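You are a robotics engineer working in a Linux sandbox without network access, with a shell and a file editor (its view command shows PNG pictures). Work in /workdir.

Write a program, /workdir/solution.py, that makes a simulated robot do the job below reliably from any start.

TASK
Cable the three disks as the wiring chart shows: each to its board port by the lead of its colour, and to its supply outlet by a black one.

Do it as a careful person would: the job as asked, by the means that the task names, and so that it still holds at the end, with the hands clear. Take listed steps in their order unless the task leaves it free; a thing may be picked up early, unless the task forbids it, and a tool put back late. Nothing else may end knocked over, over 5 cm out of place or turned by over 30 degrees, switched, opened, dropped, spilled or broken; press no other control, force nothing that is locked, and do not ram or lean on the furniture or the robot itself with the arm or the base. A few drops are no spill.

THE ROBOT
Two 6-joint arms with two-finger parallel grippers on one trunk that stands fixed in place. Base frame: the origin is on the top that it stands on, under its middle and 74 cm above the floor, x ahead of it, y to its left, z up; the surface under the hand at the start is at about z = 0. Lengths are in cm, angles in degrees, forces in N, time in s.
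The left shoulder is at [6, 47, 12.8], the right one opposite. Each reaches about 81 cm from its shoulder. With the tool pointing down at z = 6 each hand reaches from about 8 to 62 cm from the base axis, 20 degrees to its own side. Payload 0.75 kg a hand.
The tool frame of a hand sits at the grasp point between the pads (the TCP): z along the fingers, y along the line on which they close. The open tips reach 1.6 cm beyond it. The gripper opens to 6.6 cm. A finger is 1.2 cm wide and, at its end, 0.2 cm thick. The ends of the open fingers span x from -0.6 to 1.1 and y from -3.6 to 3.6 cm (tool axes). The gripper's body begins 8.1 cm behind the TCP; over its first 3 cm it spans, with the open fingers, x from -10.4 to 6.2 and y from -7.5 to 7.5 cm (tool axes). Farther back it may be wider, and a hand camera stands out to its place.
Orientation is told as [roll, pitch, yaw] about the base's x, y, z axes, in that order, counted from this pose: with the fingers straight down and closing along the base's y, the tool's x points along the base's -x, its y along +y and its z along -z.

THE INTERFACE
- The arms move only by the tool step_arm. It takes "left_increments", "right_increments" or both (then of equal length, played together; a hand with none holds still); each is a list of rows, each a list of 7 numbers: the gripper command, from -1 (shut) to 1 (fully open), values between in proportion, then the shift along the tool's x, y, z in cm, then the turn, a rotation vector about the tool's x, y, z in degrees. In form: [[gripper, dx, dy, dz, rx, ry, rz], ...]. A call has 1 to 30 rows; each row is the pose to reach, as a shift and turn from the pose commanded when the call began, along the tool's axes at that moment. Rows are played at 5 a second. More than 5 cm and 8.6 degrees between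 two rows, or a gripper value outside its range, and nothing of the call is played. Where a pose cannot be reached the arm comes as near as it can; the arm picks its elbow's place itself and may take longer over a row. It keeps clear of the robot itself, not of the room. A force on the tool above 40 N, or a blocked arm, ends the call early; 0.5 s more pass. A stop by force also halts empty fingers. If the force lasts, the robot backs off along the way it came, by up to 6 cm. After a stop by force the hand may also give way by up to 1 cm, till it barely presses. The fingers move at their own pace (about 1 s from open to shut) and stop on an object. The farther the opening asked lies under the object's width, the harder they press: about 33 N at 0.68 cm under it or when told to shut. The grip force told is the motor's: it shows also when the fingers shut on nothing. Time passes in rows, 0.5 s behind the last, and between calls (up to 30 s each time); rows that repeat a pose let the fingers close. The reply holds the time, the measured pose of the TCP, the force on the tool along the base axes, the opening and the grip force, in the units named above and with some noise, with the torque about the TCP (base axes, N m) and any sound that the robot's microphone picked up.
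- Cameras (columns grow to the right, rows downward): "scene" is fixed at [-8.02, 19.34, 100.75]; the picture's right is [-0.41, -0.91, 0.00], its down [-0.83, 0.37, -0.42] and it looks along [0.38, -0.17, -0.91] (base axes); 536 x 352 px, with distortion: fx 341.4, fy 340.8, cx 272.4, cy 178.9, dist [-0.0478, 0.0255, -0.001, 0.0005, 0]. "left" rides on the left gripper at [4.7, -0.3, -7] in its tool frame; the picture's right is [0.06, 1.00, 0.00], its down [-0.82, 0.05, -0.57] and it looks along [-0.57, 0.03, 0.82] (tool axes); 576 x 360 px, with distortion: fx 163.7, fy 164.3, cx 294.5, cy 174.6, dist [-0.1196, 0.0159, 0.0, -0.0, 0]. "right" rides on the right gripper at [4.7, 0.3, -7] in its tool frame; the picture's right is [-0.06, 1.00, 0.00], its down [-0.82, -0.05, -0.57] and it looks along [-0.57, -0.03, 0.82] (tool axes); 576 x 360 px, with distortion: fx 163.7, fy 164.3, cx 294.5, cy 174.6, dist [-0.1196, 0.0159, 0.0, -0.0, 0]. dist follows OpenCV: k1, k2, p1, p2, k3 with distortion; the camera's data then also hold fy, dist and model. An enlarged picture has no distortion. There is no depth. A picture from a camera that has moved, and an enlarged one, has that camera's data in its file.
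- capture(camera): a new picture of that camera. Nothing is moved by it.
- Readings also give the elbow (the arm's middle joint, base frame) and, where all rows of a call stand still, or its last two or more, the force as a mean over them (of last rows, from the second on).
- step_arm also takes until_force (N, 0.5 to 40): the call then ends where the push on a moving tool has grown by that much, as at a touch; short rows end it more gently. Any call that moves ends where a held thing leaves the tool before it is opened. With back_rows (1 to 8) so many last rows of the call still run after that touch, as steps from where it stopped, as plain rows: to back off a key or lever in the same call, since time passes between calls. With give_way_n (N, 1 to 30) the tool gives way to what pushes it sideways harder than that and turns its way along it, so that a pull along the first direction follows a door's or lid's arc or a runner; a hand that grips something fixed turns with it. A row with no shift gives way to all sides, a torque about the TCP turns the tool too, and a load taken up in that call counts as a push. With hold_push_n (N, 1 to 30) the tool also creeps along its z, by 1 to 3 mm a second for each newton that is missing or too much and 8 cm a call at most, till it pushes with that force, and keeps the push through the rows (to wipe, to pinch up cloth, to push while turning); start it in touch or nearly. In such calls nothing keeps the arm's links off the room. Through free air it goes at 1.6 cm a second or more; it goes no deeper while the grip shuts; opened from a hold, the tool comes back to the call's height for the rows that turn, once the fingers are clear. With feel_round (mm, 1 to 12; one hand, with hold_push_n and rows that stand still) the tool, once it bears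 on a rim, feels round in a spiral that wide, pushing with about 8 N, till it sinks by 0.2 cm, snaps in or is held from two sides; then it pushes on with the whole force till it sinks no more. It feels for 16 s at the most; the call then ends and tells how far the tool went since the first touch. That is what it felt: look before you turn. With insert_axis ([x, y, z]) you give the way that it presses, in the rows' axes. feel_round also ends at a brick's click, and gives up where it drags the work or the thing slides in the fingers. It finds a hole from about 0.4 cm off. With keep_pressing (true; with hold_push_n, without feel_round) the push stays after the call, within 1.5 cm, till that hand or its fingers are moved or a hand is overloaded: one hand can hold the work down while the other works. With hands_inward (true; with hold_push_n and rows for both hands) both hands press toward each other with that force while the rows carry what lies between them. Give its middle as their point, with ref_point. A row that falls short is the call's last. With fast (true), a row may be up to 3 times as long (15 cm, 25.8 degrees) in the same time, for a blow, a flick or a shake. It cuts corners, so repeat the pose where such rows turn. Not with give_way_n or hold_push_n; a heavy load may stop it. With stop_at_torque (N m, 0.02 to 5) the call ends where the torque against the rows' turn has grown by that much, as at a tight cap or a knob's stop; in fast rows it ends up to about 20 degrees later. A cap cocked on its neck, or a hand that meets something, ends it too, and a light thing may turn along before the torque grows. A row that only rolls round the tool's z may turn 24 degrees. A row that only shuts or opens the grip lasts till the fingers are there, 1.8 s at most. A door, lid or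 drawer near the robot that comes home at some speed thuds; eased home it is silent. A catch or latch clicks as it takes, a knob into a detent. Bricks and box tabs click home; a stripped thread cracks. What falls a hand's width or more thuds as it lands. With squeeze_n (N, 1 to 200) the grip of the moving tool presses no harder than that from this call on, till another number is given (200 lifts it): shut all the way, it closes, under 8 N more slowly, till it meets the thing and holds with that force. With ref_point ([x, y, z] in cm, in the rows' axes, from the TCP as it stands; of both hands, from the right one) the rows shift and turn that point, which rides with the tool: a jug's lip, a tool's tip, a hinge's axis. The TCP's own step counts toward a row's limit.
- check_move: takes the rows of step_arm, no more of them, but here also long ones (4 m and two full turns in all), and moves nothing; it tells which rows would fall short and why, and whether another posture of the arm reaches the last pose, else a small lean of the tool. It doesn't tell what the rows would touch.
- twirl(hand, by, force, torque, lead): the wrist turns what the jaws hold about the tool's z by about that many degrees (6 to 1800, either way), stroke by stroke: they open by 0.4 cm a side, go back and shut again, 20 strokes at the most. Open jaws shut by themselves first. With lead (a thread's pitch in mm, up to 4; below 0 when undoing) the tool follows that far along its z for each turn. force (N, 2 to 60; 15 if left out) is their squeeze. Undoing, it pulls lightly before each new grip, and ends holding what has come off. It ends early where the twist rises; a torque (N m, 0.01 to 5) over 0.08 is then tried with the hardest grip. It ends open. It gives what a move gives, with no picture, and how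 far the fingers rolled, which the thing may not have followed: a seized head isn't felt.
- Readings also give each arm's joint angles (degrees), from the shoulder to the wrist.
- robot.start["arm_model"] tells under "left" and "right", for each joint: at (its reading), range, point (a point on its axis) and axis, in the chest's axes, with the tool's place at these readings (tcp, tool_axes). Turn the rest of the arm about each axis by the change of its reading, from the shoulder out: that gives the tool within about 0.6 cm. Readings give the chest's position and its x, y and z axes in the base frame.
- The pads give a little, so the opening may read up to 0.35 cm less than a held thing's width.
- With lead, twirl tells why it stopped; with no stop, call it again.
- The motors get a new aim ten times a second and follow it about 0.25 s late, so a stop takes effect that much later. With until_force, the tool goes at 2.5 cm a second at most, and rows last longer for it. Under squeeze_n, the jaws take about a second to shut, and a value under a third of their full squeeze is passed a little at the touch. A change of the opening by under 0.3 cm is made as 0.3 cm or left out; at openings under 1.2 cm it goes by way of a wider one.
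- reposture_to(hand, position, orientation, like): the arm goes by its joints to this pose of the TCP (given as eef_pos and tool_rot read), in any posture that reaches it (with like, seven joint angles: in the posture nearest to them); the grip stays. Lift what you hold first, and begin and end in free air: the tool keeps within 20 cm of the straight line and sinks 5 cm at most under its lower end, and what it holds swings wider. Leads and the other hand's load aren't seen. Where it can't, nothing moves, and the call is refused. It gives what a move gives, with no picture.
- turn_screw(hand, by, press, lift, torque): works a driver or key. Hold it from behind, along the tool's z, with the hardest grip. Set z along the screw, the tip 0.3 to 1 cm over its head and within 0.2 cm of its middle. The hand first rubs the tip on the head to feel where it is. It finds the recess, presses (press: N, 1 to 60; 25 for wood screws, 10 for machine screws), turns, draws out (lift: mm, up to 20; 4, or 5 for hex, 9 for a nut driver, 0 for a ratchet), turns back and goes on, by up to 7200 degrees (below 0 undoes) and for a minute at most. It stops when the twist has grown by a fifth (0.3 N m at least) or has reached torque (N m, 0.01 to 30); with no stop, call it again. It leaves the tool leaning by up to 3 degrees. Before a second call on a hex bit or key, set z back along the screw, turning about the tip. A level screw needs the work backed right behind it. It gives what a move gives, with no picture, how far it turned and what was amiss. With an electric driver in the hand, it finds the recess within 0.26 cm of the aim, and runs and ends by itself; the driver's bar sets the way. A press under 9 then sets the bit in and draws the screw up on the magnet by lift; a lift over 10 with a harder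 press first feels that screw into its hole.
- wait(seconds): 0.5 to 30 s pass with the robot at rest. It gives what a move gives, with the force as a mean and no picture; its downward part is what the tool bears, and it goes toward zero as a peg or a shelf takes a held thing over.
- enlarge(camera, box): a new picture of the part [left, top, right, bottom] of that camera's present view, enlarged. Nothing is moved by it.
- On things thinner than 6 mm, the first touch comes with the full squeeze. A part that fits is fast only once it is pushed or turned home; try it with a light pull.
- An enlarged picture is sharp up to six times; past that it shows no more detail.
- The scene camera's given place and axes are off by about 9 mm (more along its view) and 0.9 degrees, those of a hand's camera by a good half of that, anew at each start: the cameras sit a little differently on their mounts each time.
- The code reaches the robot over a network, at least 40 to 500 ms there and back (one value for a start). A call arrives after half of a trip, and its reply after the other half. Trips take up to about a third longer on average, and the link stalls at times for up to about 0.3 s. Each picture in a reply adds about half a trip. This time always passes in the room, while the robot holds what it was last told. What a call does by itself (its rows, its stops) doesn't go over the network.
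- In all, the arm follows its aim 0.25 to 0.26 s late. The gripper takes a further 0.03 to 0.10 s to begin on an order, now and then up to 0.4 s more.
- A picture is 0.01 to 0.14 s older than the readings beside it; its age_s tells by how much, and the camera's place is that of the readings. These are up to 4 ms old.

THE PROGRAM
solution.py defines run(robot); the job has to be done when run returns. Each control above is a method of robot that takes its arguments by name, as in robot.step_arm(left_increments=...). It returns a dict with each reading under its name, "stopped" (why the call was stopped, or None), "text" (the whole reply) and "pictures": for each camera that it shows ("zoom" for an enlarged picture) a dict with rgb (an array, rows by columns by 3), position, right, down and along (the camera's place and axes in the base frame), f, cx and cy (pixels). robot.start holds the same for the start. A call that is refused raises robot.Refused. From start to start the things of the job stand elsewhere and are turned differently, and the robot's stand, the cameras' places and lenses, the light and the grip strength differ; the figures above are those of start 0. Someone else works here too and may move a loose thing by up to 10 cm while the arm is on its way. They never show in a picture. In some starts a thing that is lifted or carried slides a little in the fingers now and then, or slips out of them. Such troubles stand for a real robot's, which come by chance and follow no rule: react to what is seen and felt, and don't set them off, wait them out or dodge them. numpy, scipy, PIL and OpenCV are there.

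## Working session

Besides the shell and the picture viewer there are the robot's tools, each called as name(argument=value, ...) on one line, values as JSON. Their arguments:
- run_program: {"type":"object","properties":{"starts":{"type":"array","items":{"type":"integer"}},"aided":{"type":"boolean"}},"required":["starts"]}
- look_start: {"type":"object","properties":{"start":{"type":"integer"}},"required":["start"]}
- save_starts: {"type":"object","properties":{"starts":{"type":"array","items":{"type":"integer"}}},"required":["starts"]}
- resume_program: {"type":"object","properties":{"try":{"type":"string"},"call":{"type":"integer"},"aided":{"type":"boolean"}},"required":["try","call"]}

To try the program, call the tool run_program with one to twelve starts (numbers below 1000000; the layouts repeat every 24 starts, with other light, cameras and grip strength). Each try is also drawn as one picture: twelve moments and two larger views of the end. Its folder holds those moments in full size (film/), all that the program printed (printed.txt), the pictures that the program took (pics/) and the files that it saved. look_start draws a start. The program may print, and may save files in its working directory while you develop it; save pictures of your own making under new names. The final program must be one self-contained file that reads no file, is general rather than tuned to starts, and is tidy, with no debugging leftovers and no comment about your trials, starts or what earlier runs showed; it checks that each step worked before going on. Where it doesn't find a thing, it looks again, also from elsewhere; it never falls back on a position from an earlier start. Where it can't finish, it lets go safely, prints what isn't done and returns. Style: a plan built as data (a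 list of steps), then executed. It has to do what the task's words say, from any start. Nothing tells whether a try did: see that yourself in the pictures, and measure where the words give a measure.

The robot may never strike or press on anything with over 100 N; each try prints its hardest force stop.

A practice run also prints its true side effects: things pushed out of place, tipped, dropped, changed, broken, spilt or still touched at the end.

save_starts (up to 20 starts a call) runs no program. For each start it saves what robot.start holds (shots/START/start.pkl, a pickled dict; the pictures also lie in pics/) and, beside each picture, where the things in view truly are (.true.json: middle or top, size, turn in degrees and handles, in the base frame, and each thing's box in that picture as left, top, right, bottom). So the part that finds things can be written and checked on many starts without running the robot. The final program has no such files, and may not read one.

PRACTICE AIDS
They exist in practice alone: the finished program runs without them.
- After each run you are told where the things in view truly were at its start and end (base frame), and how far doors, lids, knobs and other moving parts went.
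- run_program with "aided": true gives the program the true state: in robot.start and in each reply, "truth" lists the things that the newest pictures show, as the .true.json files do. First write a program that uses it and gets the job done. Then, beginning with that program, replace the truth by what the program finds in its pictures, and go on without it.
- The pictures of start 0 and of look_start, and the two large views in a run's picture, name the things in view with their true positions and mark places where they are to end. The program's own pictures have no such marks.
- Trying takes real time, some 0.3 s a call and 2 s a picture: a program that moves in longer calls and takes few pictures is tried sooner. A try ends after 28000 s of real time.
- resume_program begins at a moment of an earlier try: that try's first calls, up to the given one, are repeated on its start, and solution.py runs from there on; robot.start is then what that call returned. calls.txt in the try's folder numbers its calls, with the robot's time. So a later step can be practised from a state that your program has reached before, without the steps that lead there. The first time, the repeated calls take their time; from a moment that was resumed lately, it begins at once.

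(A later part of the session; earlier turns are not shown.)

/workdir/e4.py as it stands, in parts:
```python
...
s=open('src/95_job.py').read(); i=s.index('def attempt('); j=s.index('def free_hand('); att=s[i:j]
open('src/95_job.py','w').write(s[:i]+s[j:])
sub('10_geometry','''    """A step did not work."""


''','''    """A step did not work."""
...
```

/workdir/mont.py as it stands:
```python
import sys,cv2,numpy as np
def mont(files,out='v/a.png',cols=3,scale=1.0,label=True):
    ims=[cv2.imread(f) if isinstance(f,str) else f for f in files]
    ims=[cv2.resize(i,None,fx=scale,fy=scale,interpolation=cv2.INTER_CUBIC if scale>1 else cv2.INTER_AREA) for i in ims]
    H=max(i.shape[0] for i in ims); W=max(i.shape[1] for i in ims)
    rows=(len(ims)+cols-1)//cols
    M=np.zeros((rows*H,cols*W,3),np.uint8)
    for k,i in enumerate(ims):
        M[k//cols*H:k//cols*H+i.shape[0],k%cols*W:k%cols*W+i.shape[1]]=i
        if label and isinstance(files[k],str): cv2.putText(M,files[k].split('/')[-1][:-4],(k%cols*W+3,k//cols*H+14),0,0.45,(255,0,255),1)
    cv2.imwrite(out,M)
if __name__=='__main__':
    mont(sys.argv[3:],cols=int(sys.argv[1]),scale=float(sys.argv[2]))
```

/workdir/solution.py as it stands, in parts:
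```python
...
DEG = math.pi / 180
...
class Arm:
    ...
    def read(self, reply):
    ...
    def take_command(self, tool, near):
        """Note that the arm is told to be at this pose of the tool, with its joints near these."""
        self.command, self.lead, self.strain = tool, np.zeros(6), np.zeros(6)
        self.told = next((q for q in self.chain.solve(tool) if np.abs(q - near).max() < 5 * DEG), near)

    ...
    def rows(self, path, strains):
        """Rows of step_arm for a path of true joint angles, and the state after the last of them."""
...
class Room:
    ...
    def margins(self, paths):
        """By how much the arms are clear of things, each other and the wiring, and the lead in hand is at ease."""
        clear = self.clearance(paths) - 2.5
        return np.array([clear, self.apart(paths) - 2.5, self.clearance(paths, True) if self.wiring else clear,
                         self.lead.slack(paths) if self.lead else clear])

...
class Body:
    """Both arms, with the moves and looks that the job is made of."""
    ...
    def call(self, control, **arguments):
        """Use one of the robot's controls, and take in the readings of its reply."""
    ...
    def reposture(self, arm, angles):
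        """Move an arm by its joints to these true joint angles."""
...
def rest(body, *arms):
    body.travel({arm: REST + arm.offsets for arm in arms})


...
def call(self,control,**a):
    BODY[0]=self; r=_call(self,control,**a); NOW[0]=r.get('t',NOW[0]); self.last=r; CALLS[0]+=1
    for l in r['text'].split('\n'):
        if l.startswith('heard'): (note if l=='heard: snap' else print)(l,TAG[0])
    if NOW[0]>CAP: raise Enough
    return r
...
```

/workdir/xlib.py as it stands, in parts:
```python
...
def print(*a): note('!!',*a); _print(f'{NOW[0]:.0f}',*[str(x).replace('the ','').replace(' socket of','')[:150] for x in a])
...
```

```bash
cd /workdir && cat src/30_tray.py src/40_plug.py; sed -n 1,188p src/20_picture.py
```

```text
# ---------------------------------------------------------------- the tray

# Tray frame: origin on the table under the row of board ports, x toward the disks, y to the left.
PLATE = (-11.06, 11.83, -16.47, 16.47, 0.0, 0.86)
BOARD = (-10.38, 3.58, 0.72, 15.70, 1.63, 1.79)
SUPPLY = (-10.35, -0.44, -15.67, -2.23, 0.86, 7.10)
HEAT_SINK = (-9.39, -5.8, 9.07, 13.0, 1.79, 3.24)
PORT_Y = (12.7, 8.2, 3.7)
OUTLET_Y = (-4.51, -9.01, -13.51)
DISK_Y = (10.5, 0.0, -10.5)
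DISK_X, DISK_TOP = 8.89, 11.15


def level_rectangle(x0, x1, y0, y1, z):
    return [(x0, y0, z), (x0, y1, z), (x1, y1, z), (x1, y0, z)]


def tray_shape():
    shape = Shape()
    for box in (PLATE, BOARD, SUPPLY):
        shape.add_box(box)
    shape.boxes.append(HEAT_SINK)
    for y in PORT_Y:
        shape.add_label(level_rectangle(-3.51, -1.27, y - 1.12, y + 1.12, BOARD[5]))
        shape.add_box((-0.43, 0.43, y - 0.9, y + 0.9, BOARD[5], 2.65))
    for y in OUTLET_Y:
        shape.add_label(level_rectangle(-5.41, -3.37, y - 1.01, y + 1.01, SUPPLY[5]))
        shape.boxes.append((-2.63, -1.47, y - 0.9, y + 0.9, SUPPLY[5], 7.96))
    for y in DISK_Y:
        shape.add_label([(8.41, y + side * 3.02, z) for side, z in ((-1, 3.14), (1, 3.14), (1, 10.71), (-1, 10.71))])
        shape.add_box((8.42, 9.36, y - 3.5, y + 3.5, 2.72, DISK_TOP))
        shape.add_box((8.13, 9.65, y - 3.8, y + 3.8, PLATE[5], 2.72))
        shape.add_box((8.46, 9.32, y + 0.9, y + 2.7, DISK_TOP, 11.99))
        shape.boxes.append((8.46, 9.32, y - 2.75, y - 0.05, DISK_TOP, 11.99))
    return shape


TRAY = tray_shape()


def tray_features(picture):
    """Brightness and greenness, each of about unit contrast."""
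    red, green, blue = np.moveaxis(picture.soft, 2, 0)
    return np.dstack([picture.soft.mean(2) / 6, (green - np.maximum(red, blue * 0.95)) / 2.0])


def top_template(box, labels, green, step):
    """How the top of the board or the supply looks from above, and the labels' places in it."""
    middle = np.array([box[0] + box[1], box[2] + box[3]]) / 2
    x, y = (middle[k] + np.arange(-n, n + 1) * step for k, n in enumerate(
        (round((box[1] - box[0] + 1.6) / 2 / step), round((box[3] - box[2] + 1.6) / 2 / step))))
    x, y = np.meshgrid(x, y)
    inside = (x > box[0]) & (x < box[1]) & (y > box[2]) & (y < box[3])
    template = np.dstack([np.where(inside, 0.0, 0.5), np.where(inside, green, 0.0)])
    for lx, ly in labels:
        template[(np.abs(x - lx) < 1.05) & (np.abs(y - ly) < 1.05)] = (1.2, 0.0)
    return template.astype(np.float32), middle


def find_tray(picture, middle):
    """The tray's pose from a picture that shows the board and the supply, and the fit's share."""
    step, size = 0.33, (130, 200)
    parts = [(BOARD, [(-2.4, y) for y in PORT_Y], 1.0), (SUPPLY, [(-4.4, y) for y in OUTLET_Y], 0.0)]
    templates = [top_template(*part, step) for part in parts]
    features, best = tray_features(picture), (-1.0,)
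    for yaw in np.arange(-36, 37, 4) * DEG:
        maps = []
        for (box, _, _), (template, offset) in zip(parts, templates):
            plane = pose((*middle, box[5]), rot_z(yaw)) @ pose((*offset, 0))
            flat, _ = picture.flat(features, plane, np.add(size, template.shape[1::-1]) - 1, step)
            flat += np.random.default_rng(0).normal(0, 0.03, flat.shape).astype(np.float32)
            maps.append(cv2.matchTemplate(flat, template, cv2.TM_CCOEFF_NORMED))
        total = maps[0] + cv2.dilate(maps[1], np.ones((11, 11), np.uint8))
        row, column = np.unravel_index(total.argmax(), total.shape)
        if total[row, column] > best[0]:
            near = np.full_like(total, -1)
            window = np.s_[max(row - 5, 0):row + 6, max(column - 5, 0):column + 6]
            near[window] = maps[1][window]
            cells = [(column, row), np.unravel_index(near.argmax(), near.shape)[::-1]]
            best = (total[row, column], [pose((*middle, 0), rot_z(yaw)) @ pose(
                (*((np.array(cell) - (np.array(size) - 1) / 2) * step), 0)) for cell in cells])
    points = [[(*label, box[5]) for label in labels] for box, labels, _ in parts]
    seen = picture.project(np.concatenate([apply(T, p) for T, p in zip(best[1], points)]))
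    points, guess = np.concatenate(points), best[1][0]
    spread = np.array([2, 2, 1.5, 3 * DEG, 3 * DEG, 4 * DEG])
    d = least_squares(lambda d: np.r_[(picture.project(apply(guess @ motion(d), points)) - seen).ravel() / 2,
                                      d / spread], np.zeros(6)).x
    return fit_shape(TRAY, [(picture, picture.camera)], guess @ motion(d), spread, (7, 6, 5, 4, 3, 2, 2))


# ---------------------------------------------------------------- plugs

NOSE, LENGTH, ROUND, BEVEL = 0.745, 3.0, 0.08, 0.075
# Colours as the logarithms of red over green and of green over blue.
HUES = {"table": (0.23, 0.40), "black": (0.02, 0.05), "red": (0.85, 0.17),
        "yellow": (0.19, 1.05), "blue": (-0.55, -0.44), "green": (-0.4, 0.34)}


def corners_of(box):
    return np.array(list(itertools.product(box[:2], box[2:4], box[4:])), float)


class Plug:
    """A kind of plug. Its frame lies at the tip of the nose, z pointing on, y along the width."""

    def __init__(self, name, thickness, width, nose_thickness, nose_width, nose=NOSE):
        self.name, self.thickness, self.width, self.nose_width = name, thickness, width, nose_width
        x, y, nx, ny = thickness / 2, width / 2, nose_thickness / 2, nose_width / 2
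        self.body = corners_of((ROUND - x, x - ROUND, ROUND - y, y - ROUND, ROUND - LENGTH, -nose - ROUND))
        self.nose = np.vstack([corners_of((-nx, nx, -ny, ny, -nose, -BEVEL)),
                               corners_of((BEVEL - nx, nx - BEVEL, BEVEL - ny, ny - BEVEL, -BEVEL, 0))])
        self.tail = corners_of((-0.25, 0.25, -0.25, 0.25, -LENGTH - 1, -LENGTH))
        self.boxes = [(-x, x, -y, y, -LENGTH, -nose), (BEVEL - nx, nx - BEVEL, BEVEL - ny, ny - BEVEL, -nose - 0.1, 0),
                      (-0.35, 0.35, -0.4, 0.4, -LENGTH - 1.5, 0.1 - LENGTH)]
        self.outlines = [(self.body, ROUND), (self.nose, 0.0)]

    def sunk(self):
        """This kind with its nose out of sight in a socket."""
        kind = copy.copy(self)
        kind.outlines, kind.boxes = self.outlines[:1], self.boxes[::2]
        return kind

    def marks(self, picture, place, spacing=5):
        """As Shape.marks, for the outlines of the body and the nose."""
        shape, eye = Shape(), inverse(place)[:3, 3]
        shape.boxes = self.boxes
        for corners, radius in self.outlines:
            hull = cv2.convexHull(picture.pixels(apply(place, corners)).astype(np.float32), returnPoints=False)
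            for a, b in outline(list(corners[hull[:, 0]])):
                normal = unit(np.cross(a - eye, b - eye))
                normal *= radius * np.sign(normal @ (a - corners.mean(0)))
                if radius or max(a[2], b[2]) > -0.1:
                    shape.add([(a + normal, b + normal)])
        return shape.marks(picture, place, spacing)

    def drawn(self, R, step, half):
        """Body with tail, nose, and a ring round both, seen along z with the plug turned by R."""
        layers = []
        for parts in ((self.body + np.sign(self.body - self.body.mean(0)) * ROUND * 0.7, self.tail), (self.nose,)):
            layer = np.zeros((2 * half + 1,) * 2, np.uint8)
            for corners in parts:
                pixels = ((corners + (0, 0, LENGTH / 2)) @ R.T)[:, :2] / step + half
                cv2.fillConvexPoly(layer, cv2.convexHull((pixels * 16).round().astype(np.int32)), 1, shift=4)
            layers.append(layer)
        both = layers[0] | layers[1]
        ring = cv2.dilate(both, disc(0.5 / step)) - cv2.dilate(both, disc(0.1 / step))
        return [np.float32(layer / max(layer.sum(), 1)) for layer in (layers[0], both - layers[0], ring)]


DATA = Plug("data", 0.8, 1.6, 0.53, 1.4)
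WIDE = Plug("wide", 0.8, 2.5, 0.53, 2.3)
THICK = Plug("thick", 1.08, 1.6, 0.81, 1.3, 0.785)
MIDDLE = pose((0, 0, -LENGTH / 2))


def disc(radius):
    return cv2.getStructuringElement(cv2.MORPH_ELLIPSE, (2 * round(radius) + 1,) * 2)


def kinds_of(colour):
    return (WIDE, THICK) if colour == "black" else (DATA,)


def colour_masks(picture):
    """For each colour of a lead, and for the table, which pixels have it."""
    light = np.log(picture.soft ** 2 + 4)
    hue = light[..., :2] - light[..., 1:]
    wood = np.linalg.norm(hue - HUES["table"], axis=2) < 0.16
    level = 110.0
    if wood.mean() > 0.05:
        hue -= np.clip(np.median(hue[wood], axis=0) - HUES["table"], -0.1, 0.1)
        level = np.median(picture.rgb[wood])
    label = np.argmin([np.linalg.norm(hue - value, axis=2) for value in HUES.values()], axis=0)
    masks = {name: label == k for k, name in enumerate(HUES)}
    dark = picture.rgb.max(2) < 0.4 * level
    masks["black"] = (masks["black"] & (picture.rgb.min(2) < 1.15 * level)) | (masks["table"] & dark)
    return {name: mask.astype(np.float32) for name, mask in masks.items()}


def match_plug(views, colour, points, choices):
    """The best of choices, pairs of a kind and a rotation, for a plug with its middle at one of points.

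    views are pairs of a picture and its masks. Returns a score of up to 1, the kind and the pose."""
    step, half, centre = 0.08, 36, points.mean(0)
    scores = np.zeros((len(choices), len(points)), np.float32)
    for picture, masks in views:
        eye = picture.camera[:3, 3]
        plane = pose(centre, axes(centre - eye, picture.camera[:3, 1]))
        local = (points - eye) @ plane[:3, :3]
        cells = (local[:, :2] / local[:, 2:] * np.linalg.norm(centre - eye) / step).round().astype(int)
        reach = np.abs(cells).max()
        (own, shown), (dark, _) = (picture.flat(masks[name], plane, (2 * (half + reach) + 1,) * 2, step)
                                   for name in (colour, "black"))
        own, dark = (np.where(shown, layer, 0.3).astype(np.float32) for layer in (own, dark))
        for row, (kind, R) in zip(scores, choices):
            body, nose, ring = kind.drawn(plane[:3, :3].T @ R, step, half)
            score = (cv2.matchTemplate(own, 0.7 * body - ring, cv2.TM_CCORR)
                     + cv2.matchTemplate(dark, 0.3 * nose, cv2.TM_CCORR))
            row += score[cells[:, 1] + reach, cells[:, 0] + reach] / len(views)
    choice, point = np.unravel_index(scores.argmax(), scores.shape)
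    kind, R = choices[choice]
    return float(scores.max()), kind, pose(points[point], R) @ inverse(MIDDLE)


def grid(centre, reaches, step):
    return np.stack(np.meshgrid(*(np.arange(-reach, reach + 1e-6, step) for reach in reaches)), -1).reshape(-1, 3) + centre


def middle_of(place):
    return apply(place, MIDDLE[:3, 3])


def fit_plug(kind, pictures, guess, spread, error=0.25):
    """Fit a plug that is within about error of guess to its outline in pictures."""
    last = pictures[-1]
    reach = np.clip(error * last.f / np.linalg.norm(guess[:3, 3] - last.camera[:3, 3]), 3, 24)
    reaches = np.geomspace(reach, max(2.0, reach / 6), 6).round().astype(int)
    return fit_shape(kind, [(picture, picture.camera) for picture in pictures], guess, np.array(spread), reaches)


def refit_plug(picture, colour, kind, guess, spread, error):
    """Fit a plug that may have shifted by error, seeking it by its colour and by its outline."""
    points = apply(guess, grid(MIDDLE[:3, 3], (0, error, error), 0.1))
    starts = [guess, match_plug([(picture, colour_masks(picture))], colour, points, [(kind, guess[:3, :3])])[2]]
    starts += [guess @ MIDDLE @ pose(rotation=rot_y(k * spread[4])) @ inverse(MIDDLE) for k in (-3, 3)]
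    local = inverse(picture.camera) @ guess
    for depth in np.array([-1.5, 0, 1.5]) * spread[0]:
        place = shifted(local, unit(middle_of(local)) * depth)
        scale = middle_of(place)[2] / picture.f
        slide, _ = best_slide(kind, picture, place, round(error / scale))
        starts.append(picture.camera @ shifted(place, (*(slide * scale), 0)))
    fits = [fit_plug(kind, [picture], start, spread) for start in starts]
    best = max(fits, key=lambda fit: fit[1] - 0.04 * abs(difference(guess, fit[0])[4]) / max(spread[4], 3 * DEG))
    return fit_plug(kind, [picture], best[0], spread, 0.12)


def lying(azimuth):
    """The axes of a plug that lies flat with its nose toward azimuth."""
    return pointing(azimuth + math.pi, -90 * DEG)


Sighting = collections.namedtuple("Sighting", "score colour kind place")
LYING_SPREAD = (0.15, 0.5, 0.5, 10 * DEG, 2 * DEG, 2 * DEG)


def plugs_on_table(picture, colours, centre, size, free):
    """Sightings of plugs in a window on the table. free tells which points may hold one."""
    step, masks, eye = 0.1, colour_masks(picture), picture.camera[:3, 3]
    plane, cells, found = pose((*centre[:2], 0.5)), (np.array(size) / step).astype(int), []
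    for colour in colours:
        flat, shown = picture.flat(masks[colour], plane, cells, step)
        depth = ndimage.distance_transform_edt(cv2.morphologyEx(
            ((flat > 0.5) & shown).astype(np.uint8), cv2.MORPH_CLOSE, disc(1))) * step
        depth = cv2.GaussianBlur(depth, (0, 0), 2.0)
        peaks = (depth > 0.4) & (depth < 1.6) & (depth >= cv2.dilate(depth, disc(14)))
        for row, column in np.argwhere(peaks):
            point = apply(plane, (*((column, row) - (cells - 1) / 2) * step, 0))
            if not free(point):
                continue
            choices = [(kind, lying(azimuth * DEG)) for kind in kinds_of(colour) for azimuth in range(0, 360, 10)]
            score, kind, place = match_plug([(picture, masks)], colour, grid(point, (0.9, 0.9, 0), 0.1), choices)
            if score > 0.5:
                ray = middle_of(place) - eye
                place = shifted(place, ray * ((kind.thickness / 2 - eye[2]) / ray[2] - 1))
                place, share = fit_plug(kind, [picture], place, LYING_SPREAD)
                found.append(Sighting(score * share, colour, kind, place))
    return found


HANGING_SPREAD = (0.5, 0.5, 0.5, 8 * DEG, 8 * DEG, 12 * DEG)


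def hanging_plug(pictures, colour, kind, guess, reach):
    """The score and the pose of a plug that hangs within reach of guess, from pictures from unlike sides."""
    views, place = [(picture, colour_masks(picture)) for picture in pictures], guess
    for points, tilt in ((grid(0, (reach, reach, 0.8 * reach), reach / 20), 18), (grid(0, (0.8, 0.8, 0.8), 0.16), 10)):
        choices = [(kind, place[:3, :3] @ rot(np.array([a, b, 0.0]) * tilt * DEG)) for a in (-1, 0, 1) for b in (-1, 0, 1)]
        score, _, place = match_plug(views, colour, points + middle_of(place), choices)
    fits = [fit_plug(kind, pictures, place @ MIDDLE @ motion(np.array([0, 0, 0, *turn]) * DEG) @ inverse(MIDDLE), HANGING_SPREAD, 0.3)
            for turn in itertools.product((-7, 7), (-7, 7), (-22, 0, 22))]
    place, share = fit_plug(kind, pictures, max(fits, key=lambda fit: fit[1])[0], HANGING_SPREAD, 0.15)
    return score * share, place
# ---------------------------------------------------------------- pictures and edge models

class Picture:
    """An undistorted picture. camera is the pose of the axes right, down and along."""

    def __init__(self, data, camera):
        self.rgb, self.camera = data["rgb"], camera
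        self.f, self.centre = data["f"], np.array([data["cx"], data["cy"]])
        self.size = np.array(self.rgb.shape[1::-1])
        self.root = np.sqrt(self.rgb.astype(np.float32))
        self.soft = cv2.GaussianBlur(self.root, (0, 0), 0.8)
        self.covered = np.zeros(self.rgb.shape[:2], np.uint8)

    def pixels(self, local):
        """Where points given in the camera's axes show."""
        return local[..., :2] / np.maximum(local[..., 2:], 1e-3) * self.f + self.centre

    def project(self, points):
        return self.pixels(apply(inverse(self.camera), points))

    def rays(self, pixels):
        xy = (np.asarray(pixels, float) - self.centre) / self.f
        return np.concatenate([xy, np.ones_like(xy[..., :1])], -1) @ self.camera[:3, :3].T

    def on_level(self, pixels, z):
        rays, eye = self.rays(pixels), self.camera[:3, 3]
        return eye + rays * (z - eye[2]) / np.minimum(rays[..., 2:], -1e-6)

    def shows(self, pixels, border=3):
        inside = ((pixels > border) & (pixels < self.size - 1 - border)).all(-1)
        u, v = np.moveaxis(np.clip(pixels, 0, self.size - 1).astype(int), -1, 0)
        return inside & (self.covered[v, u] == 0)

    def cover(self, points):
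        """Mark what lies within the outline of these points as hidden."""
        cv2.fillConvexPoly(self.covered, cv2.convexHull(self.project(points).round().astype(np.int32)), 1)

    def flat(self, image, plane, size, step):
        """The image as it lies on the xy plane of a pose, with that pose's origin in the middle."""
        x, y = ((np.arange(n) - (n - 1) / 2) * step for n in size)
        grid = np.stack(np.broadcast_arrays(x[None], y[:, None], 0.0), -1)
        pixels = self.project(apply(plane, grid))
        return sample(image, pixels), self.shows(pixels, 0)


def sample(image, pixels):
    u = np.clip(pixels, -1, 2000).astype(np.float32)
    return cv2.remap(image, u[..., 0], u[..., 1], cv2.INTER_LINEAR,
                     borderMode=cv2.BORDER_REPLICATE)


def box_edges(box):
    x, y, z = box[:2], box[2:4], box[4:]
    return ([((x[0], b, c), (x[1], b, c)) for b in y for c in z]
            + [((a, y[0], c), (a, y[1], c)) for a in x for c in z]
            + [((a, b, z[0]), (a, b, z[1])) for a in x for b in y])


def outline(corners):
    return list(zip(corners, corners[1:] + corners[:1]))


def hidden_by(boxes, eye, points, shrink=0.035):
    """Which points lie behind one of the boxes (x0, x1, y0, y1, z0, z1), seen from eye."""
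    boxes = np.asarray(boxes, float).reshape(-1, 6)
    d = (points - eye)[:, None]
    d = np.where(np.abs(d) < 1e-9, 1e-9, d)
    t0, t1 = (boxes[:, 0::2] + shrink - eye) / d, (boxes[:, 1::2] - shrink - eye) / d
    enter, leave = np.minimum(t0, t1).max(2), np.maximum(t0, t1).min(2)
    return ((enter < leave) & (enter < 1) & (leave > 0)).any(1)


class Shape:
    """Straight edges and the boxes that hide them. An edge may name a point on its brighter side."""

    def __init__(self):
        self.edges, self.bright, self.boxes = [], [], []

    def add(self, edges, bright=None):
        self.edges += edges
        self.bright += [(math.nan,) * 3 if bright is None else bright] * len(edges)

    def add_label(self, corners):
        self.add(outline(corners), tuple(np.mean(corners, 0)))

    def add_box(self, box):
        self.boxes.append(box)
        self.add(box_edges(box))

    def marks(self, picture, place, spacing=7):
        """Points along the edges that show with the shape at place (camera's axes): each one's
        position in the shape, pixel, normal, whether that points to the brighter side, and edge."""
        edges = np.array(self.edges, float)
        ends = apply(place, edges)
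        lengths = np.linalg.norm(ends[:, 1] - ends[:, 0], axis=1)
        depth = np.maximum(ends[..., 2].mean(1), 3.0)
        counts = np.clip(lengths * picture.f / depth / spacing, 2, 40).astype(int)
        index = np.repeat(np.arange(len(edges)), counts)
        t = np.concatenate([(np.arange(n) + 1) / (n + 1) for n in counts])[:, None]
        along = (edges[:, 1] - edges[:, 0])[index]
        points = edges[index, 0] + t * along
        local = apply(place, points)
        pixels = picture.pixels(local)
        tangent = picture.pixels(apply(place, points + 0.001 * along)) - pixels
        stretch = np.linalg.norm(tangent, axis=1) + 1e-12
        normals = tangent[:, ::-1] * (-1, 1) / stretch[:, None]
        keep = (local[:, 2] > 1.5) & picture.shows(pixels) & (stretch * 1000 > counts[index])
        keep[keep] = ~hidden_by(self.boxes, inverse(place)[:3, 3], points[keep])
        bright = np.array(self.bright, float)[index]
        known = ~np.isnan(bright[:, 0])
        inward = picture.pixels(apply(place, points + 0.01 * np.nan_to_num(bright - points))) - pixels
        normals[(inward * normals).sum(1) < 0] *= -1
        return points[keep], pixels[keep], normals[keep], known[keep], index[keep]


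def steps_across(picture, pixels, normals, known, reach):
    """The strength of the picture's step at offsets along each normal."""
    offsets = np.arange(-reach - 1, reach + 1.01, 0.5)
    line = pixels[:, None] + offsets[:, None] * normals[:, None]
    along = (normals[:, ::-1] * (-1, 1))[:, None]
    profile = sum(sample(picture.soft, line + k * along) for k in (-2, 0, 2)) / 3
    slope = profile[:, 2:] - profile[:, :-2]
    strength = np.where(known[:, None], slope.sum(2) / 1.73, np.linalg.norm(slope, axis=2))
    return offsets[1:-1], strength


def nearest_steps(offsets, strength, reach):
    """Offset and strength of the best step in each row, preferring near ones."""
    inner = strength[:, 1:-1]
    peaks = np.where((inner >= strength[:, 2:]) & (inner > strength[:, :-2]), inner, 0)
    best = (peaks * np.exp(-0.85 * (offsets[1:-1] / reach) ** 2)).argmax(1)
    rows = np.arange(len(best))
    a, b, c = (strength[rows, best + k] for k in range(3))
    fine = np.clip(0.25 * (a - c) / np.minimum(a - 2 * b + c, -1e-6), -0.5, 0.5)
    return offsets[best + 1] + fine, peaks[rows, best]


def fit_shape(shape, views, guess, spread, reaches, weak=0.3):
    """Fit a shape's pose to its edges in views, a list of (picture, pose of its camera).

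    spread holds the expected errors of the guess along and about the shape's axes. Returns the
    pose and the share of edge points that lie on a step."""
    T, share = guess, 0.0
    stiffness = np.diag(1 / np.square(spread))
    for reach in reaches:
        found = []
        for picture, camera in views:
            points, pixels, normals, known, _ = shape.marks(picture, inverse(camera) @ T)
            if len(points):
                offset, strength = nearest_steps(*steps_across(picture, pixels, normals, known, reach), reach)
                weight = np.clip(strength - weak, 0, 1) * np.where(known, 1.0, 0.5)
                found.append((picture, inverse(camera), points, pixels + offset[:, None] * normals, normals, weight))
        if not found:
            return guess, 0.0
        scale = max(0.3 * reach, 0.7)
        for _ in range(4):
            H, g, hits = stiffness.copy(), stiffness @ difference(T, guess), []
            for picture, view, points, seen, normals, weight in found:
                place = view @ T
                local = apply(place, points)
                error = ((seen - picture.pixels(local)) * normals).sum(1)
                slope = np.c_[normals, -(normals * local[:, :2]).sum(1) / local[:, 2]]
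                slope = slope * (picture.f / local[:, 2:]) @ place[:3, :3]
                J = np.c_[slope, np.cross(points, slope)]
                w = weight / (1 + (error / scale) ** 2) / (2.5 * scale) ** 2
                H += J.T @ (J * w[:, None])
                g += J.T @ (w * error)
                hits.append((np.abs(error) < 1.0) & (weight > 0))
            T = T @ motion(np.linalg.solve(H, g))
        share = float(np.concatenate(hits).mean())
    return T, share


def best_slide(shape, picture, place, reach):
    """The slide of the shape's image, in pixels, that lays its edges best on the picture's."""
    _, pixels, normals, known, _ = shape.marks(picture, place, 10)
    if not len(pixels):
        return np.zeros(2), 0.0
    step = max(1, round(reach / 16))
    grey = cv2.GaussianBlur(picture.root.mean(2), (0, 0), 0.5 + 0.6 * step)
    slopes = np.dstack([cv2.Sobel(grey, cv2.CV_32F, *order) for order in ((1, 0), (0, 1))]) * step / 4
    k = np.arange(-reach, reach + 1, step, dtype=float)
    slides = np.stack(np.meshgrid(k, k), -1).reshape(-1, 2)
    across = np.einsum("psk,pk->ps", sample(slopes, pixels[:, None] + slides), normals)
    score = np.where(known[:, None], np.clip(across, -2, 2), np.minimum(np.abs(across), 1)).mean(0)
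    return slides[score.argmax()], float(score.max())
```

```bash
cd /workdir && ls; cat nt.sh; ls tries 2>/dev/null | tail -15; grep -h "refused" $(ls -d */030_start*)/notes.txt 2>/dev/null | cut -c1-420 | head -20
```

```text
__pycache__
armfit.py
ba0.py
ba1.pkl
ba1.py
ba2.pkl
ba2.py
build.sh
cal_all.pkl
dev.py
e1.py
e2.py
e3.py
e4.py
e5.py
e6.py
e7.py
ed.py
ff.py
geo.py
held.pkl
l4.sh
layouts.pkl
lg.sh
lib0.py
mont.py
nt.sh
pics
pv.py
runs
s1.txt
s2.txt
shots
sim.py
sn.sh
solution.py
sp.py
src
src_024
src_025
src_029
start0
t1.py
t10.py
t11.py
t12.py
t13.py
t14.py
t15.py
t16.py
t17.py
t18.py
t19.py
t2.py
t20.py
t21.py
t22.py
t23.py
t24.py
t25.py
t26.py
t27.py
t28.py
t3.py
t4.py
t5.py
t6.py
t7.py
t8.py
t9.py
traym.py
v
vw.py
x1.py
x2.py
x3.py
x4.py
x5.py
x6.py
x7.py
x8.py
x9.py
xc.py
xlib.py
#!/bin/sh
# nt.sh DIR from to [pattern-to-drop]
awk -F/ -v a=$2 -v b=$3 '$1>=a && $1<=b' /workdir/runs/$1/notes.txt | grep -v -E "${4:-TRUTH|err |push }" | sed -E 's/ +/ /g; s/\[ /[/g; s/t=[0-9]+ real=[0-9]+ cpu=[0-9]+//; s/the //g' | cut -c1-${5:-150}
1205/556/127 !! the black lead from the power socket of disk 1 to supply outlet 1: reposture_to was refused: it found no way there; nothing moved
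```

```bash
cd /workdir && cat sim.py; cat dev.py; cat pv.py; cat sp.py
```

```text
import dev
from dev import *
import traceback
G=dev.__dict__; G['note']=lambda *a:None; G['snapshot']=lambda *a:None; G['U6']=np.ones(6); rng=np.random.default_rng(1)
class Pic:
    e={}
    def __init__(s,c): s.camera=c
ROWS=[0]; SING=[0]
def play(self,paths,hold=0,strain=None):
    ROWS[0]+=len(next(iter(paths.values()))); SING[0]+=np.any([np.abs(np.array(r)[:,4])<STRAIGHT_WRIST for r in paths.values()],axis=0).sum()
    for arm,rows in paths.items():
        arm.told=arm.joints=rows[-1]-arm.offsets; arm.reading=arm.command=arm.chain.tool(arm.told)
        if arm.opening>0: arm.width=arm.opening
def grip(self,arm,opening,**o): arm.opening=opening; arm.width=opening or 1.48
Body.play=play; Body.grip=grip; Body.wait=lambda s,t:None; Body.look=lambda s,arm,*a,**k:Pic(arm.hand@arm.mount); Body.reposture=lambda s,a,q:None; G['check_grip']=lambda *a:None
G['check_hold']=lambda b,e:None
G['refit_plug']=lambda p,c,k,g,s,e:(g,0.9)
HID={}
def hanging(pics,colour,kind,guess,reach):
    end=[e for e in BODY.room.lead.ends if e.state=='hanging'][0]; holder=BODY.room.lead.other(end).arm; key=id(end.place)
    if key not in HID: HID[key]=(end.place,inverse(holder.hand)@pose(rng.normal(0,1.5,3))@end.place@motion(np.r_[0,0,0,rng.normal(0,8,2)*DEG,rng.normal(0,20)*DEG]))
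    return 0.7,holder.hand@HID[key][1]
G['hanging_plug']=hanging
G['sight_socket']=lambda body,arm,end,plug: body.room.tray@end.socket
G['push']=lambda b,a,e,s:set_down(b,a,e,s) or True
G['standing_out']=lambda *a:0.0
_way=Room.way
def way(self,goals):
    t=time.time(); r=_way(self,goals)
    if DBG and (r is None or time.time()-t>3):
        paths={a:np.linspace(a.aim,q,9) for a,q in goals.items()}
        print('   way',r is not None,round(time.time()-t,1),[(a.side,(a.aim/DEG).round(),(q/DEG).round()) for a,q in goals.items()]); print(self.margins(paths).round(1))
    return r
Room.way=way; DBG=len(sys.argv)>2 and sys.argv[2]=='d'
def layout(n):
    f='layouts.pkl'; D=pickle.load(open(f,'rb')) if glob.glob(f) else {}
    return D[n]
def simulate(n,order=ORDER,verbose=False):
    global BODY
    tray,chart,plugs=layout(n); body=BODY=Body(FakeRobot(n)); room=body.room; room.tray,room.chart=tray,chart
    body.plugs=[Sighting(s,c,{'data':DATA,'wide':WIDE,'thick':THICK}[k],T) for s,c,k,T in plugs]
    PL=list(body.plugs)
    for arm in body.arms: play(body,{arm:REST[None]})
    leads=leads_for(room,{1:('red',1,1),2:('yellow',2,2),3:('blue',3,3)}); t0=time.time(); ROWS[0]=SING[0]=0; out=[]
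    for k in order:
        body.plugs=list(PL); lead=room.lead=leads[k]; s=f'{lead.colour[:3]}{k[0]}:'
        try:
            for step in plan_lead(body,lead):
                s+=f' {step.action.__name__[:4]}-{step.arm.side[0]}{lead.ends.index(step.end)}'; t=time.time()
                if step.action is pick: near=sorted((o for o in PL if o.colour==lead.colour),key=lambda o:gap(o.place,step.details[0].place)[0])[:2]; PL=[o for o in PL if not any(o is k for k in near)]
                step.action(body,lead,step.end,step.arm,*step.details)
                if time.time()-t>4: s+=f'[{time.time()-t:.0f}s]'
        except Trouble as e:
            s+=f' !!{e} @'+'/'.join(f.name for f in traceback.extract_tb(e.__traceback__)[1:])
            for arm in body.arms: arm.opening=OPEN; arm.load=np.zeros(3); play(body,{arm:REST[None]})
        out.append(s)
    print(n,tray[:2,3],f'{time.time()-t0:.0f}s rows',ROWS[0],'singular',SING[0]); print('   '+'\n   '.join(s for s in out if verbose or '!!' in s or '[' in s))
if __name__=='__main__':
    for n in eval(sys.argv[1]): simulate(n,verbose=len(sys.argv)>2)
import glob,pickle,json,sys,time
exec(''.join(open(f).read() for f in sorted(glob.glob('/workdir/src/[0-9][0-9]_*.py'))))
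from mont import mont
np.set_printoptions(precision=2,suppress=True,linewidth=200)
def campose(c): return pose(c['position'],Rotation.from_matrix(np.array([c['right'],c['down'],c['along']]).T).as_matrix())
def readpose(o,side): return pose(o[side+'_eef_pos'],Rotation.from_euler('xyz',o[side+'_tool_rot'],degrees=True).as_matrix()@np.diag([-1.,1,-1]))
def loadpic(f):
    c=json.load(open(f[:-4]+'.json')); c['rgb']=cv2.imread(f)[...,::-1].copy(); return Picture(c,campose(c))
def overlay(pic,items,k=1.0,gamma=0.6):
    im=cv2.resize(((pic.rgb[...,::-1]/255.)**gamma*255).astype(np.uint8),None,fx=k,fy=k,interpolation=cv2.INTER_CUBIC)
    for j,(shape,place) in enumerate(items):
        for u,v in ((shape.marks(pic,place,3)[1]+0.5)*k-0.5).round().astype(int): im[v,u]=[(255,0,255),(255,255,0),(0,255,0)][j%3]
    return im
class FakeRobot:
    def __init__(s,n): s.start=pickle.load(open(f'/workdir/shots/{n%24}/start.pkl','rb'))
def load_survey(d,n):
    o=pickle.load(open(d+'/survey.pkl','rb')); body=Body(FakeRobot(n)); body.room.tray=o['tray']; pics=[]
    for a in body.arms:
        m=o['arms'][a.side]; a.offsets,a.bend,a.mount,a.given_mount=m['offsets'],m['bend'],m['mount'],m['given']
    for e in o['log']:
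        a=getattr(body,e['side']); p=Picture(e['data'],a.truly(e['reading'],e['joints'])@a.mount); p.tag=e['tag']; p.side=e['side']; p.e=e
        p.covered=np.unpackbits(e['covered'])[:p.covered.size].reshape(p.covered.shape); pics.append(p)
    return o,body,pics
def covshow(im,p):
    k=im.shape[0]/p.covered.shape[0]; c,_=cv2.findContours(p.covered.copy(),cv2.RETR_LIST,cv2.CHAIN_APPROX_SIMPLE); cv2.drawContours(im,[(x*k).astype(np.int32) for x in c],-1,(255,255,0),1); return im
def load_log(d,n,name='log.pkl'):
    o=pickle.load(open(d+'/'+name,'rb')); body=Body(FakeRobot(n)); body.room.tray=o['tray']; pics=[]
    for a in body.arms:
        m=o['arms'][a.side]; a.offsets,a.bend,a.mount,a.given_mount=m['offsets'],m['bend'],m['mount'],m['given']
    for e in o['log']:
        e['data'].setdefault('rgb',cv2.imdecode(e['data']['png'],1) if 'png' in e['data'] else None); p=Picture(e['data'],e['camera']); p.tag=e['tag']; p.side=e['side']; p.e=e
        p.covered=np.unpackbits(e['covered'])[:p.covered.size].reshape(p.covered.shape); pics.append(p)
    return o,body,pics
def lab(im,t): cv2.putText(im,str(t),(3,14),0,0.5,(255,0,255),1); return im
from dev import *
# pv.py run start:id,id start:id ...   (id = LOG count as in notes, i.e. 1-based)
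ims=[]; K={'data':DATA,'wide':WIDE,'thick':THICK}; sc=0.7
for a in sys.argv[2:]:
    n,ids=a.split(':'); o=pickle.load(open(f'runs/{sys.argv[1]}_start{n}/log.pkl','rb'))
    for i in map(int,ids.split(',')):
        e=o['log'][i-1]; e['data']['rgb']=cv2.imdecode(e['data']['png'],1); p=Picture(e['data'],e['camera'])
        items=([(K[e['kind']],inverse(p.camera)@e['place'])] if 'kind' in e else [])+([(TRAY,inverse(p.camera)@e['tray'])] if 'tray' in e else [])
        ims.append(lab(cv2.resize(overlay(p,items,1.0,0.6),None,fx=sc,fy=sc,interpolation=cv2.INTER_AREA),f"{n}:{i} {e['tag']} {e['side'][0]}"))
mont(ims,cols=4)
import cv2,glob,sys
from mont import mont
ims=[]
for a in sys.argv[2:]:
    n,ts=a.split(':'); fs=sorted(glob.glob(f'runs/{sys.argv[1]}_start{n}/snap_*.jpg'))
    for t in map(int,ts.split(',')):
        f=min(fs,key=lambda f:abs(int(f.split('snap_')[1][:4])-t))
        im=((cv2.imread(f)/255.)**0.6*255).astype('uint8'); cv2.putText(im,n+':'+f.split('snap_')[1][:-4],(3,14),0,0.5,(255,0,255),1); ims.append(im)
mont(ims,cols=3)
```

```bash
cd /workdir && ls runs | tail -14; ls runs/030_start5 | head -5; grep -H "refused" runs/030_start*/notes.txt | cut -c1-260 | head -30; grep -n "reposture" runs/030_start5/calls.txt | tail -20 | cut -c1-250
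```

```text
029_start60
029_start9
030_start0
030_start1
030_start10
030_start12
030_start14
030_start16
030_start17
030_start2
030_start21
030_start3
030_start5
030_start9
calls.txt
film
film.png
log.pkl
notes.txt
runs/030_start0/notes.txt:285/119/33 !! the yellow lead from the data socket of disk 2 to board port 2: reposture_to was refused: it found no way there; nothing moved
runs/030_start0/notes.txt:1477/642/128 !! the red lead from the data socket of disk 1 to board port 1: reposture_to was refused: it found no way there; nothing moved
runs/030_start14/notes.txt:203/84/31 !! the yellow lead from the data socket of disk 2 to board port 2: reposture_to was refused: it found no way there; nothing moved
runs/030_start14/notes.txt:970/412/89 !! the black lead from the power socket of disk 2 to supply outlet 2: reposture_to was refused: it found no way there; nothing moved
runs/030_start14/notes.txt:980/419/90 !! the black lead from the power socket of disk 2 to supply outlet 2: reposture_to was refused: it found no way there; nothing moved
runs/030_start14/notes.txt:1059/460/95 !! rest: reposture_to was refused: it found no way there; nothing moved
runs/030_start14/notes.txt:1317/563/116 !! the black lead from the power socket of disk 1 to supply outlet 1: reposture_to was refused: it found no way there; nothing moved
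runs/030_start2/notes.txt:546/217/52 !! the blue lead from the data socket of disk 3 to board port 3: reposture_to was refused: it found no way there; nothing moved
runs/030_start5/notes.txt:366/176/44 !! the blue lead from the data socket of disk 3 to board port 3: reposture_to was refused: it found no way there; nothing moved
runs/030_start5/notes.txt:393/191/46 !! the blue lead from the data socket of disk 3 to board port 3: reposture_to was refused: it found no way there; nothing moved
runs/030_start5/notes.txt:768/374/79 !! the black lead from the power socket of disk 2 to supply outlet 2: reposture_to was refused: it found no way there; nothing moved
runs/030_start5/notes.txt:1335/634/135 !! rest: reposture_to was refused: it found no way there; nothing moved
runs/030_start5/notes.txt:1337/636/135 !! the black lead from the power socket of disk 1 to supply outlet 1: reposture_to was refused: it found no way there; nothing moved
runs/030_start5/notes.txt:1341/641/136 !! rest: reposture_to was refused: it found no way there; nothing moved
runs/030_start5/notes.txt:1343/643/136 !! the black lead from the power socket of disk 1 to supply outlet 1: reposture_to was refused: it found no way there; nothing moved
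runs/030_start5/notes.txt:1347/648/137 !! rest: reposture_to was refused: it found no way there; nothing moved
runs/030_start5/notes.txt:1348/650/137 !! the black lead from the power socket of disk 1 to supply outlet 1: reposture_to was refused: it found no way there; nothing moved
runs/030_start5/notes.txt:1352/655/138 !! rest: reposture_to was refused: it found no way there; nothing moved
runs/030_start5/notes.txt:1354/657/138 !! the black lead from the power socket of disk 1 to supply outlet 1: reposture_to was refused: it found no way there; nothing moved
runs/030_start5/notes.txt:1358/662/139 !! rest: reposture_to was refused: it found no way there; nothing moved
runs/030_start5/notes.txt:1360/664/139 !! the black lead from the power socket of disk 1 to supply outlet 1: reposture_to was refused: it found no way there; nothing moved
runs/030_start5/notes.txt:1364/669/140 !! rest: reposture_to was refused: it found no way there; nothing moved
runs/030_start9/notes.txt:1205/556/127 !! the black lead from the power socket of disk 1 to supply outlet 1: reposture_to was refused: it found no way there; nothing moved
664:664 1359.7 s reposture_to
669:669 1363.6 s reposture_to
671:671 1369.8 s reposture_to
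672:672 1370.8 s reposture_to
675:675 1380.5 s reposture_to
676:676 1381.2 s reposture_to
688:688 1411.9 s reposture_to
724:724 1487.3 s reposture_to
725:725 1488.6 s reposture_to
730:730 1509.5 s reposture_to
731:731 1510.3 s reposture_to
732:732 1511.3 s reposture_to
733:733 1512.1 s reposture_to
734:734 1513.0 s reposture_to
735:735 1513.9 s reposture_to
749:749 1543.4 s reposture_to
774:774 1589.1 s reposture_to
775:775 1589.9 s reposture_to
785:785 1606.1 s reposture_to
786:786 1606.9 s reposture_to
```

```bash
cd /workdir; python3 - <<'E'
import pickle,numpy as np,glob
np.set_printoptions(precision=1,suppress=True,linewidth=200)
D=pickle.load(open('layouts.pkl','rb'))
for n in sorted(D):
    t,c,p=D[n]; print(n,t[:2,3],round(np.degrees(np.arctan2(t[1,0],t[0,0]))), (np.linalg.inv(t)@c)[:2,3], len(p))
E
```

```text
5 [23.  -6.4] 5 [ 17.7 -11.7] 10
8 [27.6 -5.9] 1 [22.5 -9.3] 10
9 [29.4 -0.8] 7 [16.4 -2.3] 10
10 [32.6 -4.7] -1 [ 19.5 -10.6] 10
11 [28.5 -0.3] -1 [20.7  0.8] 10
12 [33.5 -7. ] 5 [17.9 -4.8] 10
14 [28.4  0.2] 3 [18.2  4.5] 10
16 [ 28.2 -26.6] 8 [ 22.4 -10.2] 10
21 [26.4 -6.3] 1 [27.1 -5.5] 10
```

```bash
cd /workdir && for a in "0 240 290" "14 170 205" "2 500 548" "5 330 395" "5 1280 1342" "9 1170 1206"; do set -- $a; echo "== $a"; ./nt.sh 030_start$1 $2 $3 "TRUTH|err |push |close in" 260; done; ls runs/030_start5/pics | head -3; head -c 600 runs/030_start5/calls.txt
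```

```text
== 0 240 290
252/103/32 hold 1.48 1.0 [-0.01 0. -0. 0.14 -0.19 0.11]
252/104/33 socket 0.89 [-0.02 -0.09 -0.09 0.09 0.01 -0.03]
252/104/33 spot (0, 0)
270/113/33 heard: snap plug_in
282/118/33 PLUG_IN left board port 2 33 
285/119/33 !! yellow lead from data socket of disk 2 to board port 2: reposture_to was refused: it found no way there; nothing moved
288/122/34 hold 1.48 0.97 [-0.02 0.01 0.02 -0.46 0.59 -0.06]
== 14 170 205
171/70/26 meeting [3.43 -12. 17. ] -90.0 [93.27 19.25 46.76 174.79 -34.49 5. ]
183/75/28 hanging 0.52 [-0.99 -0.29 -1.46] [-0.09 -0.1 -0.99] 15.66
197/80/30 at grasp [0.3 -0.04 0.09 0.27 0.2 -0.32]
199/82/31 hold 1.47 0.96 [-0.04 0. -0. 0.3 0.52 0.68]
199/83/31 PLUG_IN left data socket of disk 2 31 
203/84/31 !! yellow lead from data socket of disk 2 to board port 2: reposture_to was refused: it found no way there; nothing moved
205/87/32 hold 1.47 0.98 [-0.08 0.01 0.07 -0.39 5.49 -0.29]
205/88/33 hold 1.47 0.99 [0. 0. -0. -0.02 -0.08 0.29]
205/88/33 PLUG_IN left data socket of disk 2 33 
== 2 500 548
504/199/51 hold 1.5 1.0 [-0.16 -0.01 0.17 0.13 -3.2 -0.12]
504/200/52 socket 0.96 [-0.04 -0.04 -0.05 -0.12 -0.08 -0.05]
504/200/52 spot (0, 0)
524/209/52 heard: snap plug_in
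542/216/52 PLUG_IN left board port 3 52 
546/217/52 !! blue lead from data socket of disk 3 to board port 3: reposture_to was refused: it found no way there; nothing moved
== 5 330 395
339/162/39 meeting [2.15 -12. 17. ] -90.0 [95.01 19.6 46.26 171.63 -34.76 7.84]
350/167/41 hanging 0.77 [-0.57 0.24 -1.46] [-0.05 0.01 -1. ] 10.08
361/172/43 at grasp [0.31 -0.11 0.12 0.35 -0.05 -0.26]
363/174/44 hold 1.47 1.0 [-0.03 0.01 -0.06 -0.1 0.63 0.1 ]
363/175/44 PLUG_IN right data socket of disk 3 44 
366/176/44 !! blue lead from data socket of disk 3 to board port 3: reposture_to was refused: it found no way there; nothing moved
368/179/45 hold 1.47 0.99 [-0. -0. 0. 0.11 0.04 -0.03]
368/180/46 hold 1.47 1.0 [-0.02 -0. 0.01 -0.32 0.05 0. ]
368/180/46 PLUG_IN right data socket of disk 3 46 
393/191/46 !! blue lead from data socket of disk 3 to board port 3: reposture_to was refused: it found no way there; nothing moved
395/194/47 hold 1.47 1.0 [0.01 -0. -0.01 0.12 -0.05 0.06]
395/195/48 hold 1.47 1.0 [-0.05 -0.04 0.02 1.04 -0.85 0.03]
395/195/48 PLUG_IN right data socket of disk 3 48 
== 5 1280 1342
1296/623/134 TAKE left power socket of disk 1 134 
1331/629/134 ASTRAY t: 1331.2
1331/629/134 !! black lead from power socket of disk 1 to supply outlet 1: right arm hasn't followed
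1333/632/135 hold 1.5 0.97 [0.04 0.01 -0.03 -0.14 -0.05 0.86]
1335/634/135 !! rest: reposture_to was refused: it found no way there; nothing moved
1335/634/135 TAKE left power socket of disk 1 135 
1337/636/135 !! black lead from power socket of disk 1 to supply outlet 1: reposture_to was refused: it found no way there; nothing moved
1339/639/136 hold 1.5 0.99 [-0. -0.01 0. 0.19 0.02 0.27]
1341/641/136 !! rest: reposture_to was refused: it found no way there; nothing moved
1341/641/136 TAKE left power socket of disk 1 136 
== 9 1170 1206
1170/542/127 hold 1.48 0.99 [0.16 0.02 0.21 -0.53 -2.05 0.05]
1201/554/127 TAKE left power socket of disk 1 127 
1205/556/127 !! black lead from power socket of disk 1 to supply outlet 1: reposture_to was refused: it found no way there; nothing moved
000_left.json
000_left.png
000_right.json
1 4.0 s step_arm
2 4.8 s reposture_to
3 5.6 s reposture_to
4 9.6 s step_arm
5 9.7 s enlarge
6 11.3 s step_arm
7 13.0 s step_arm
8 13.1 s enlarge
9 13.5 s enlarge
10 16.3 s step_arm
11 16.4 s enlarge
12 16.8 s enlarge
13 21.2 s step_arm
14 25.6 s step_arm
15 25.6 s enlarge
16 26.1 s enlarge
17 32.8 s step_arm
18 32.8 s enlarge
19 33.3 s enlarge
20 38.0 s step_arm
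21 38.0 s enlarge
22 38.7 s enlarge
23 43.4 s step_arm
24 48.9 s step_arm
25 49.0 s enlarge
26 50.0 s enlarge
27 52.6 s step_arm
28 52.7 s enlarge
29 53.5 s enlarge
30 58.0 s step_arm
31 62.3 s step_arm
32 62.4 s enlarge
33 63.0 s enla
```

```bash
cd /workdir && cp -r src src_030 && cat build.sh && cat > x10.py <<'E'


np.set_printoptions(precision=1,suppress=True,linewidth=200)
def note(*a): pass
def run(robot):
    body=Body(robot); rest(body,*body.arms); rng=np.random.default_rng(int(abs(robot.start['left_eef_pos'][0])*100))
    def rnd(arm,j5):
        while True:
            q=np.array([rng.uniform(20,90),rng.uniform(-30,30),rng.uniform(45,120),rng.uniform(-150,150),j5,rng.uniform(-120,120)])*DEG
            ok=all(body.room.margins({arm:(q+np.array([0,0,0,0,k,0])*DEG)[None]}).min()>4 for k in (-25,0,25))
            if ok: return q
    def raw(arm,rows):
        out,state=arm.rows(rows,np.zeros((len(rows),6))); r=body.call('step_arm',**{arm.side+'_increments':out}); arm.told,arm.lead,arm.strain,arm.command=state; return r
    def rep(arm,q):
        try: body.reposture(arm,q); return 'ok'
        except Trouble as t: return str(t)[-40:]
    arm=body.right
    for j5 in (0,0.5,1,2,4,7,0,1,2,4):
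        q=rnd(arm,j5); s=q.copy(); s[4]=16*DEG; s[3]+=rng.uniform(-20,20)*DEG
        a=rep(arm,s); b=rep(arm,q); e=(arm.joints-q)/DEG; s[4]=-16*DEG; c=rep(arm,s)
        print('A',j5,a,b,e,c,(arm.joints-s)/DEG)
    for d4 in (0,0,0,0,10,10,20,20,40,40):
        q=rnd(arm,0); d=np.r_[rng.uniform(-8,8,3),d4,-20,rng.uniform(-1,1)*d4]*DEG*rng.choice([-1,1])
        a=rep(arm,q-d); n=14; rows=np.vstack([np.linspace(q-d,q+d,n)[1:],[q+d]*2])
        try: r=raw(arm,rows); print('B',d4,a,r['stopped'],(q/DEG).round(),(arm.joints-q-d)/DEG)
        except Trouble as t: print('B',t)
        arm.take_command(arm.reading,arm.joints)
E
./build.sh x10.py; python3 -c "import ast;ast.parse(open('solution.py').read())"
```

```text
#!/bin/sh
# build.sh [experiment.py]: concatenates the sources (and an experiment that overrides run) to solution.py
cd /workdir; cat src/[0-9][0-9]_*.py "$@" > solution.py; python3 -m py_compile solution.py
```

run_program(starts=[0,5], aided=true)

```text
start 0: the simulator could not run this start; take another

start 5: the simulator could not run this start; take another
```

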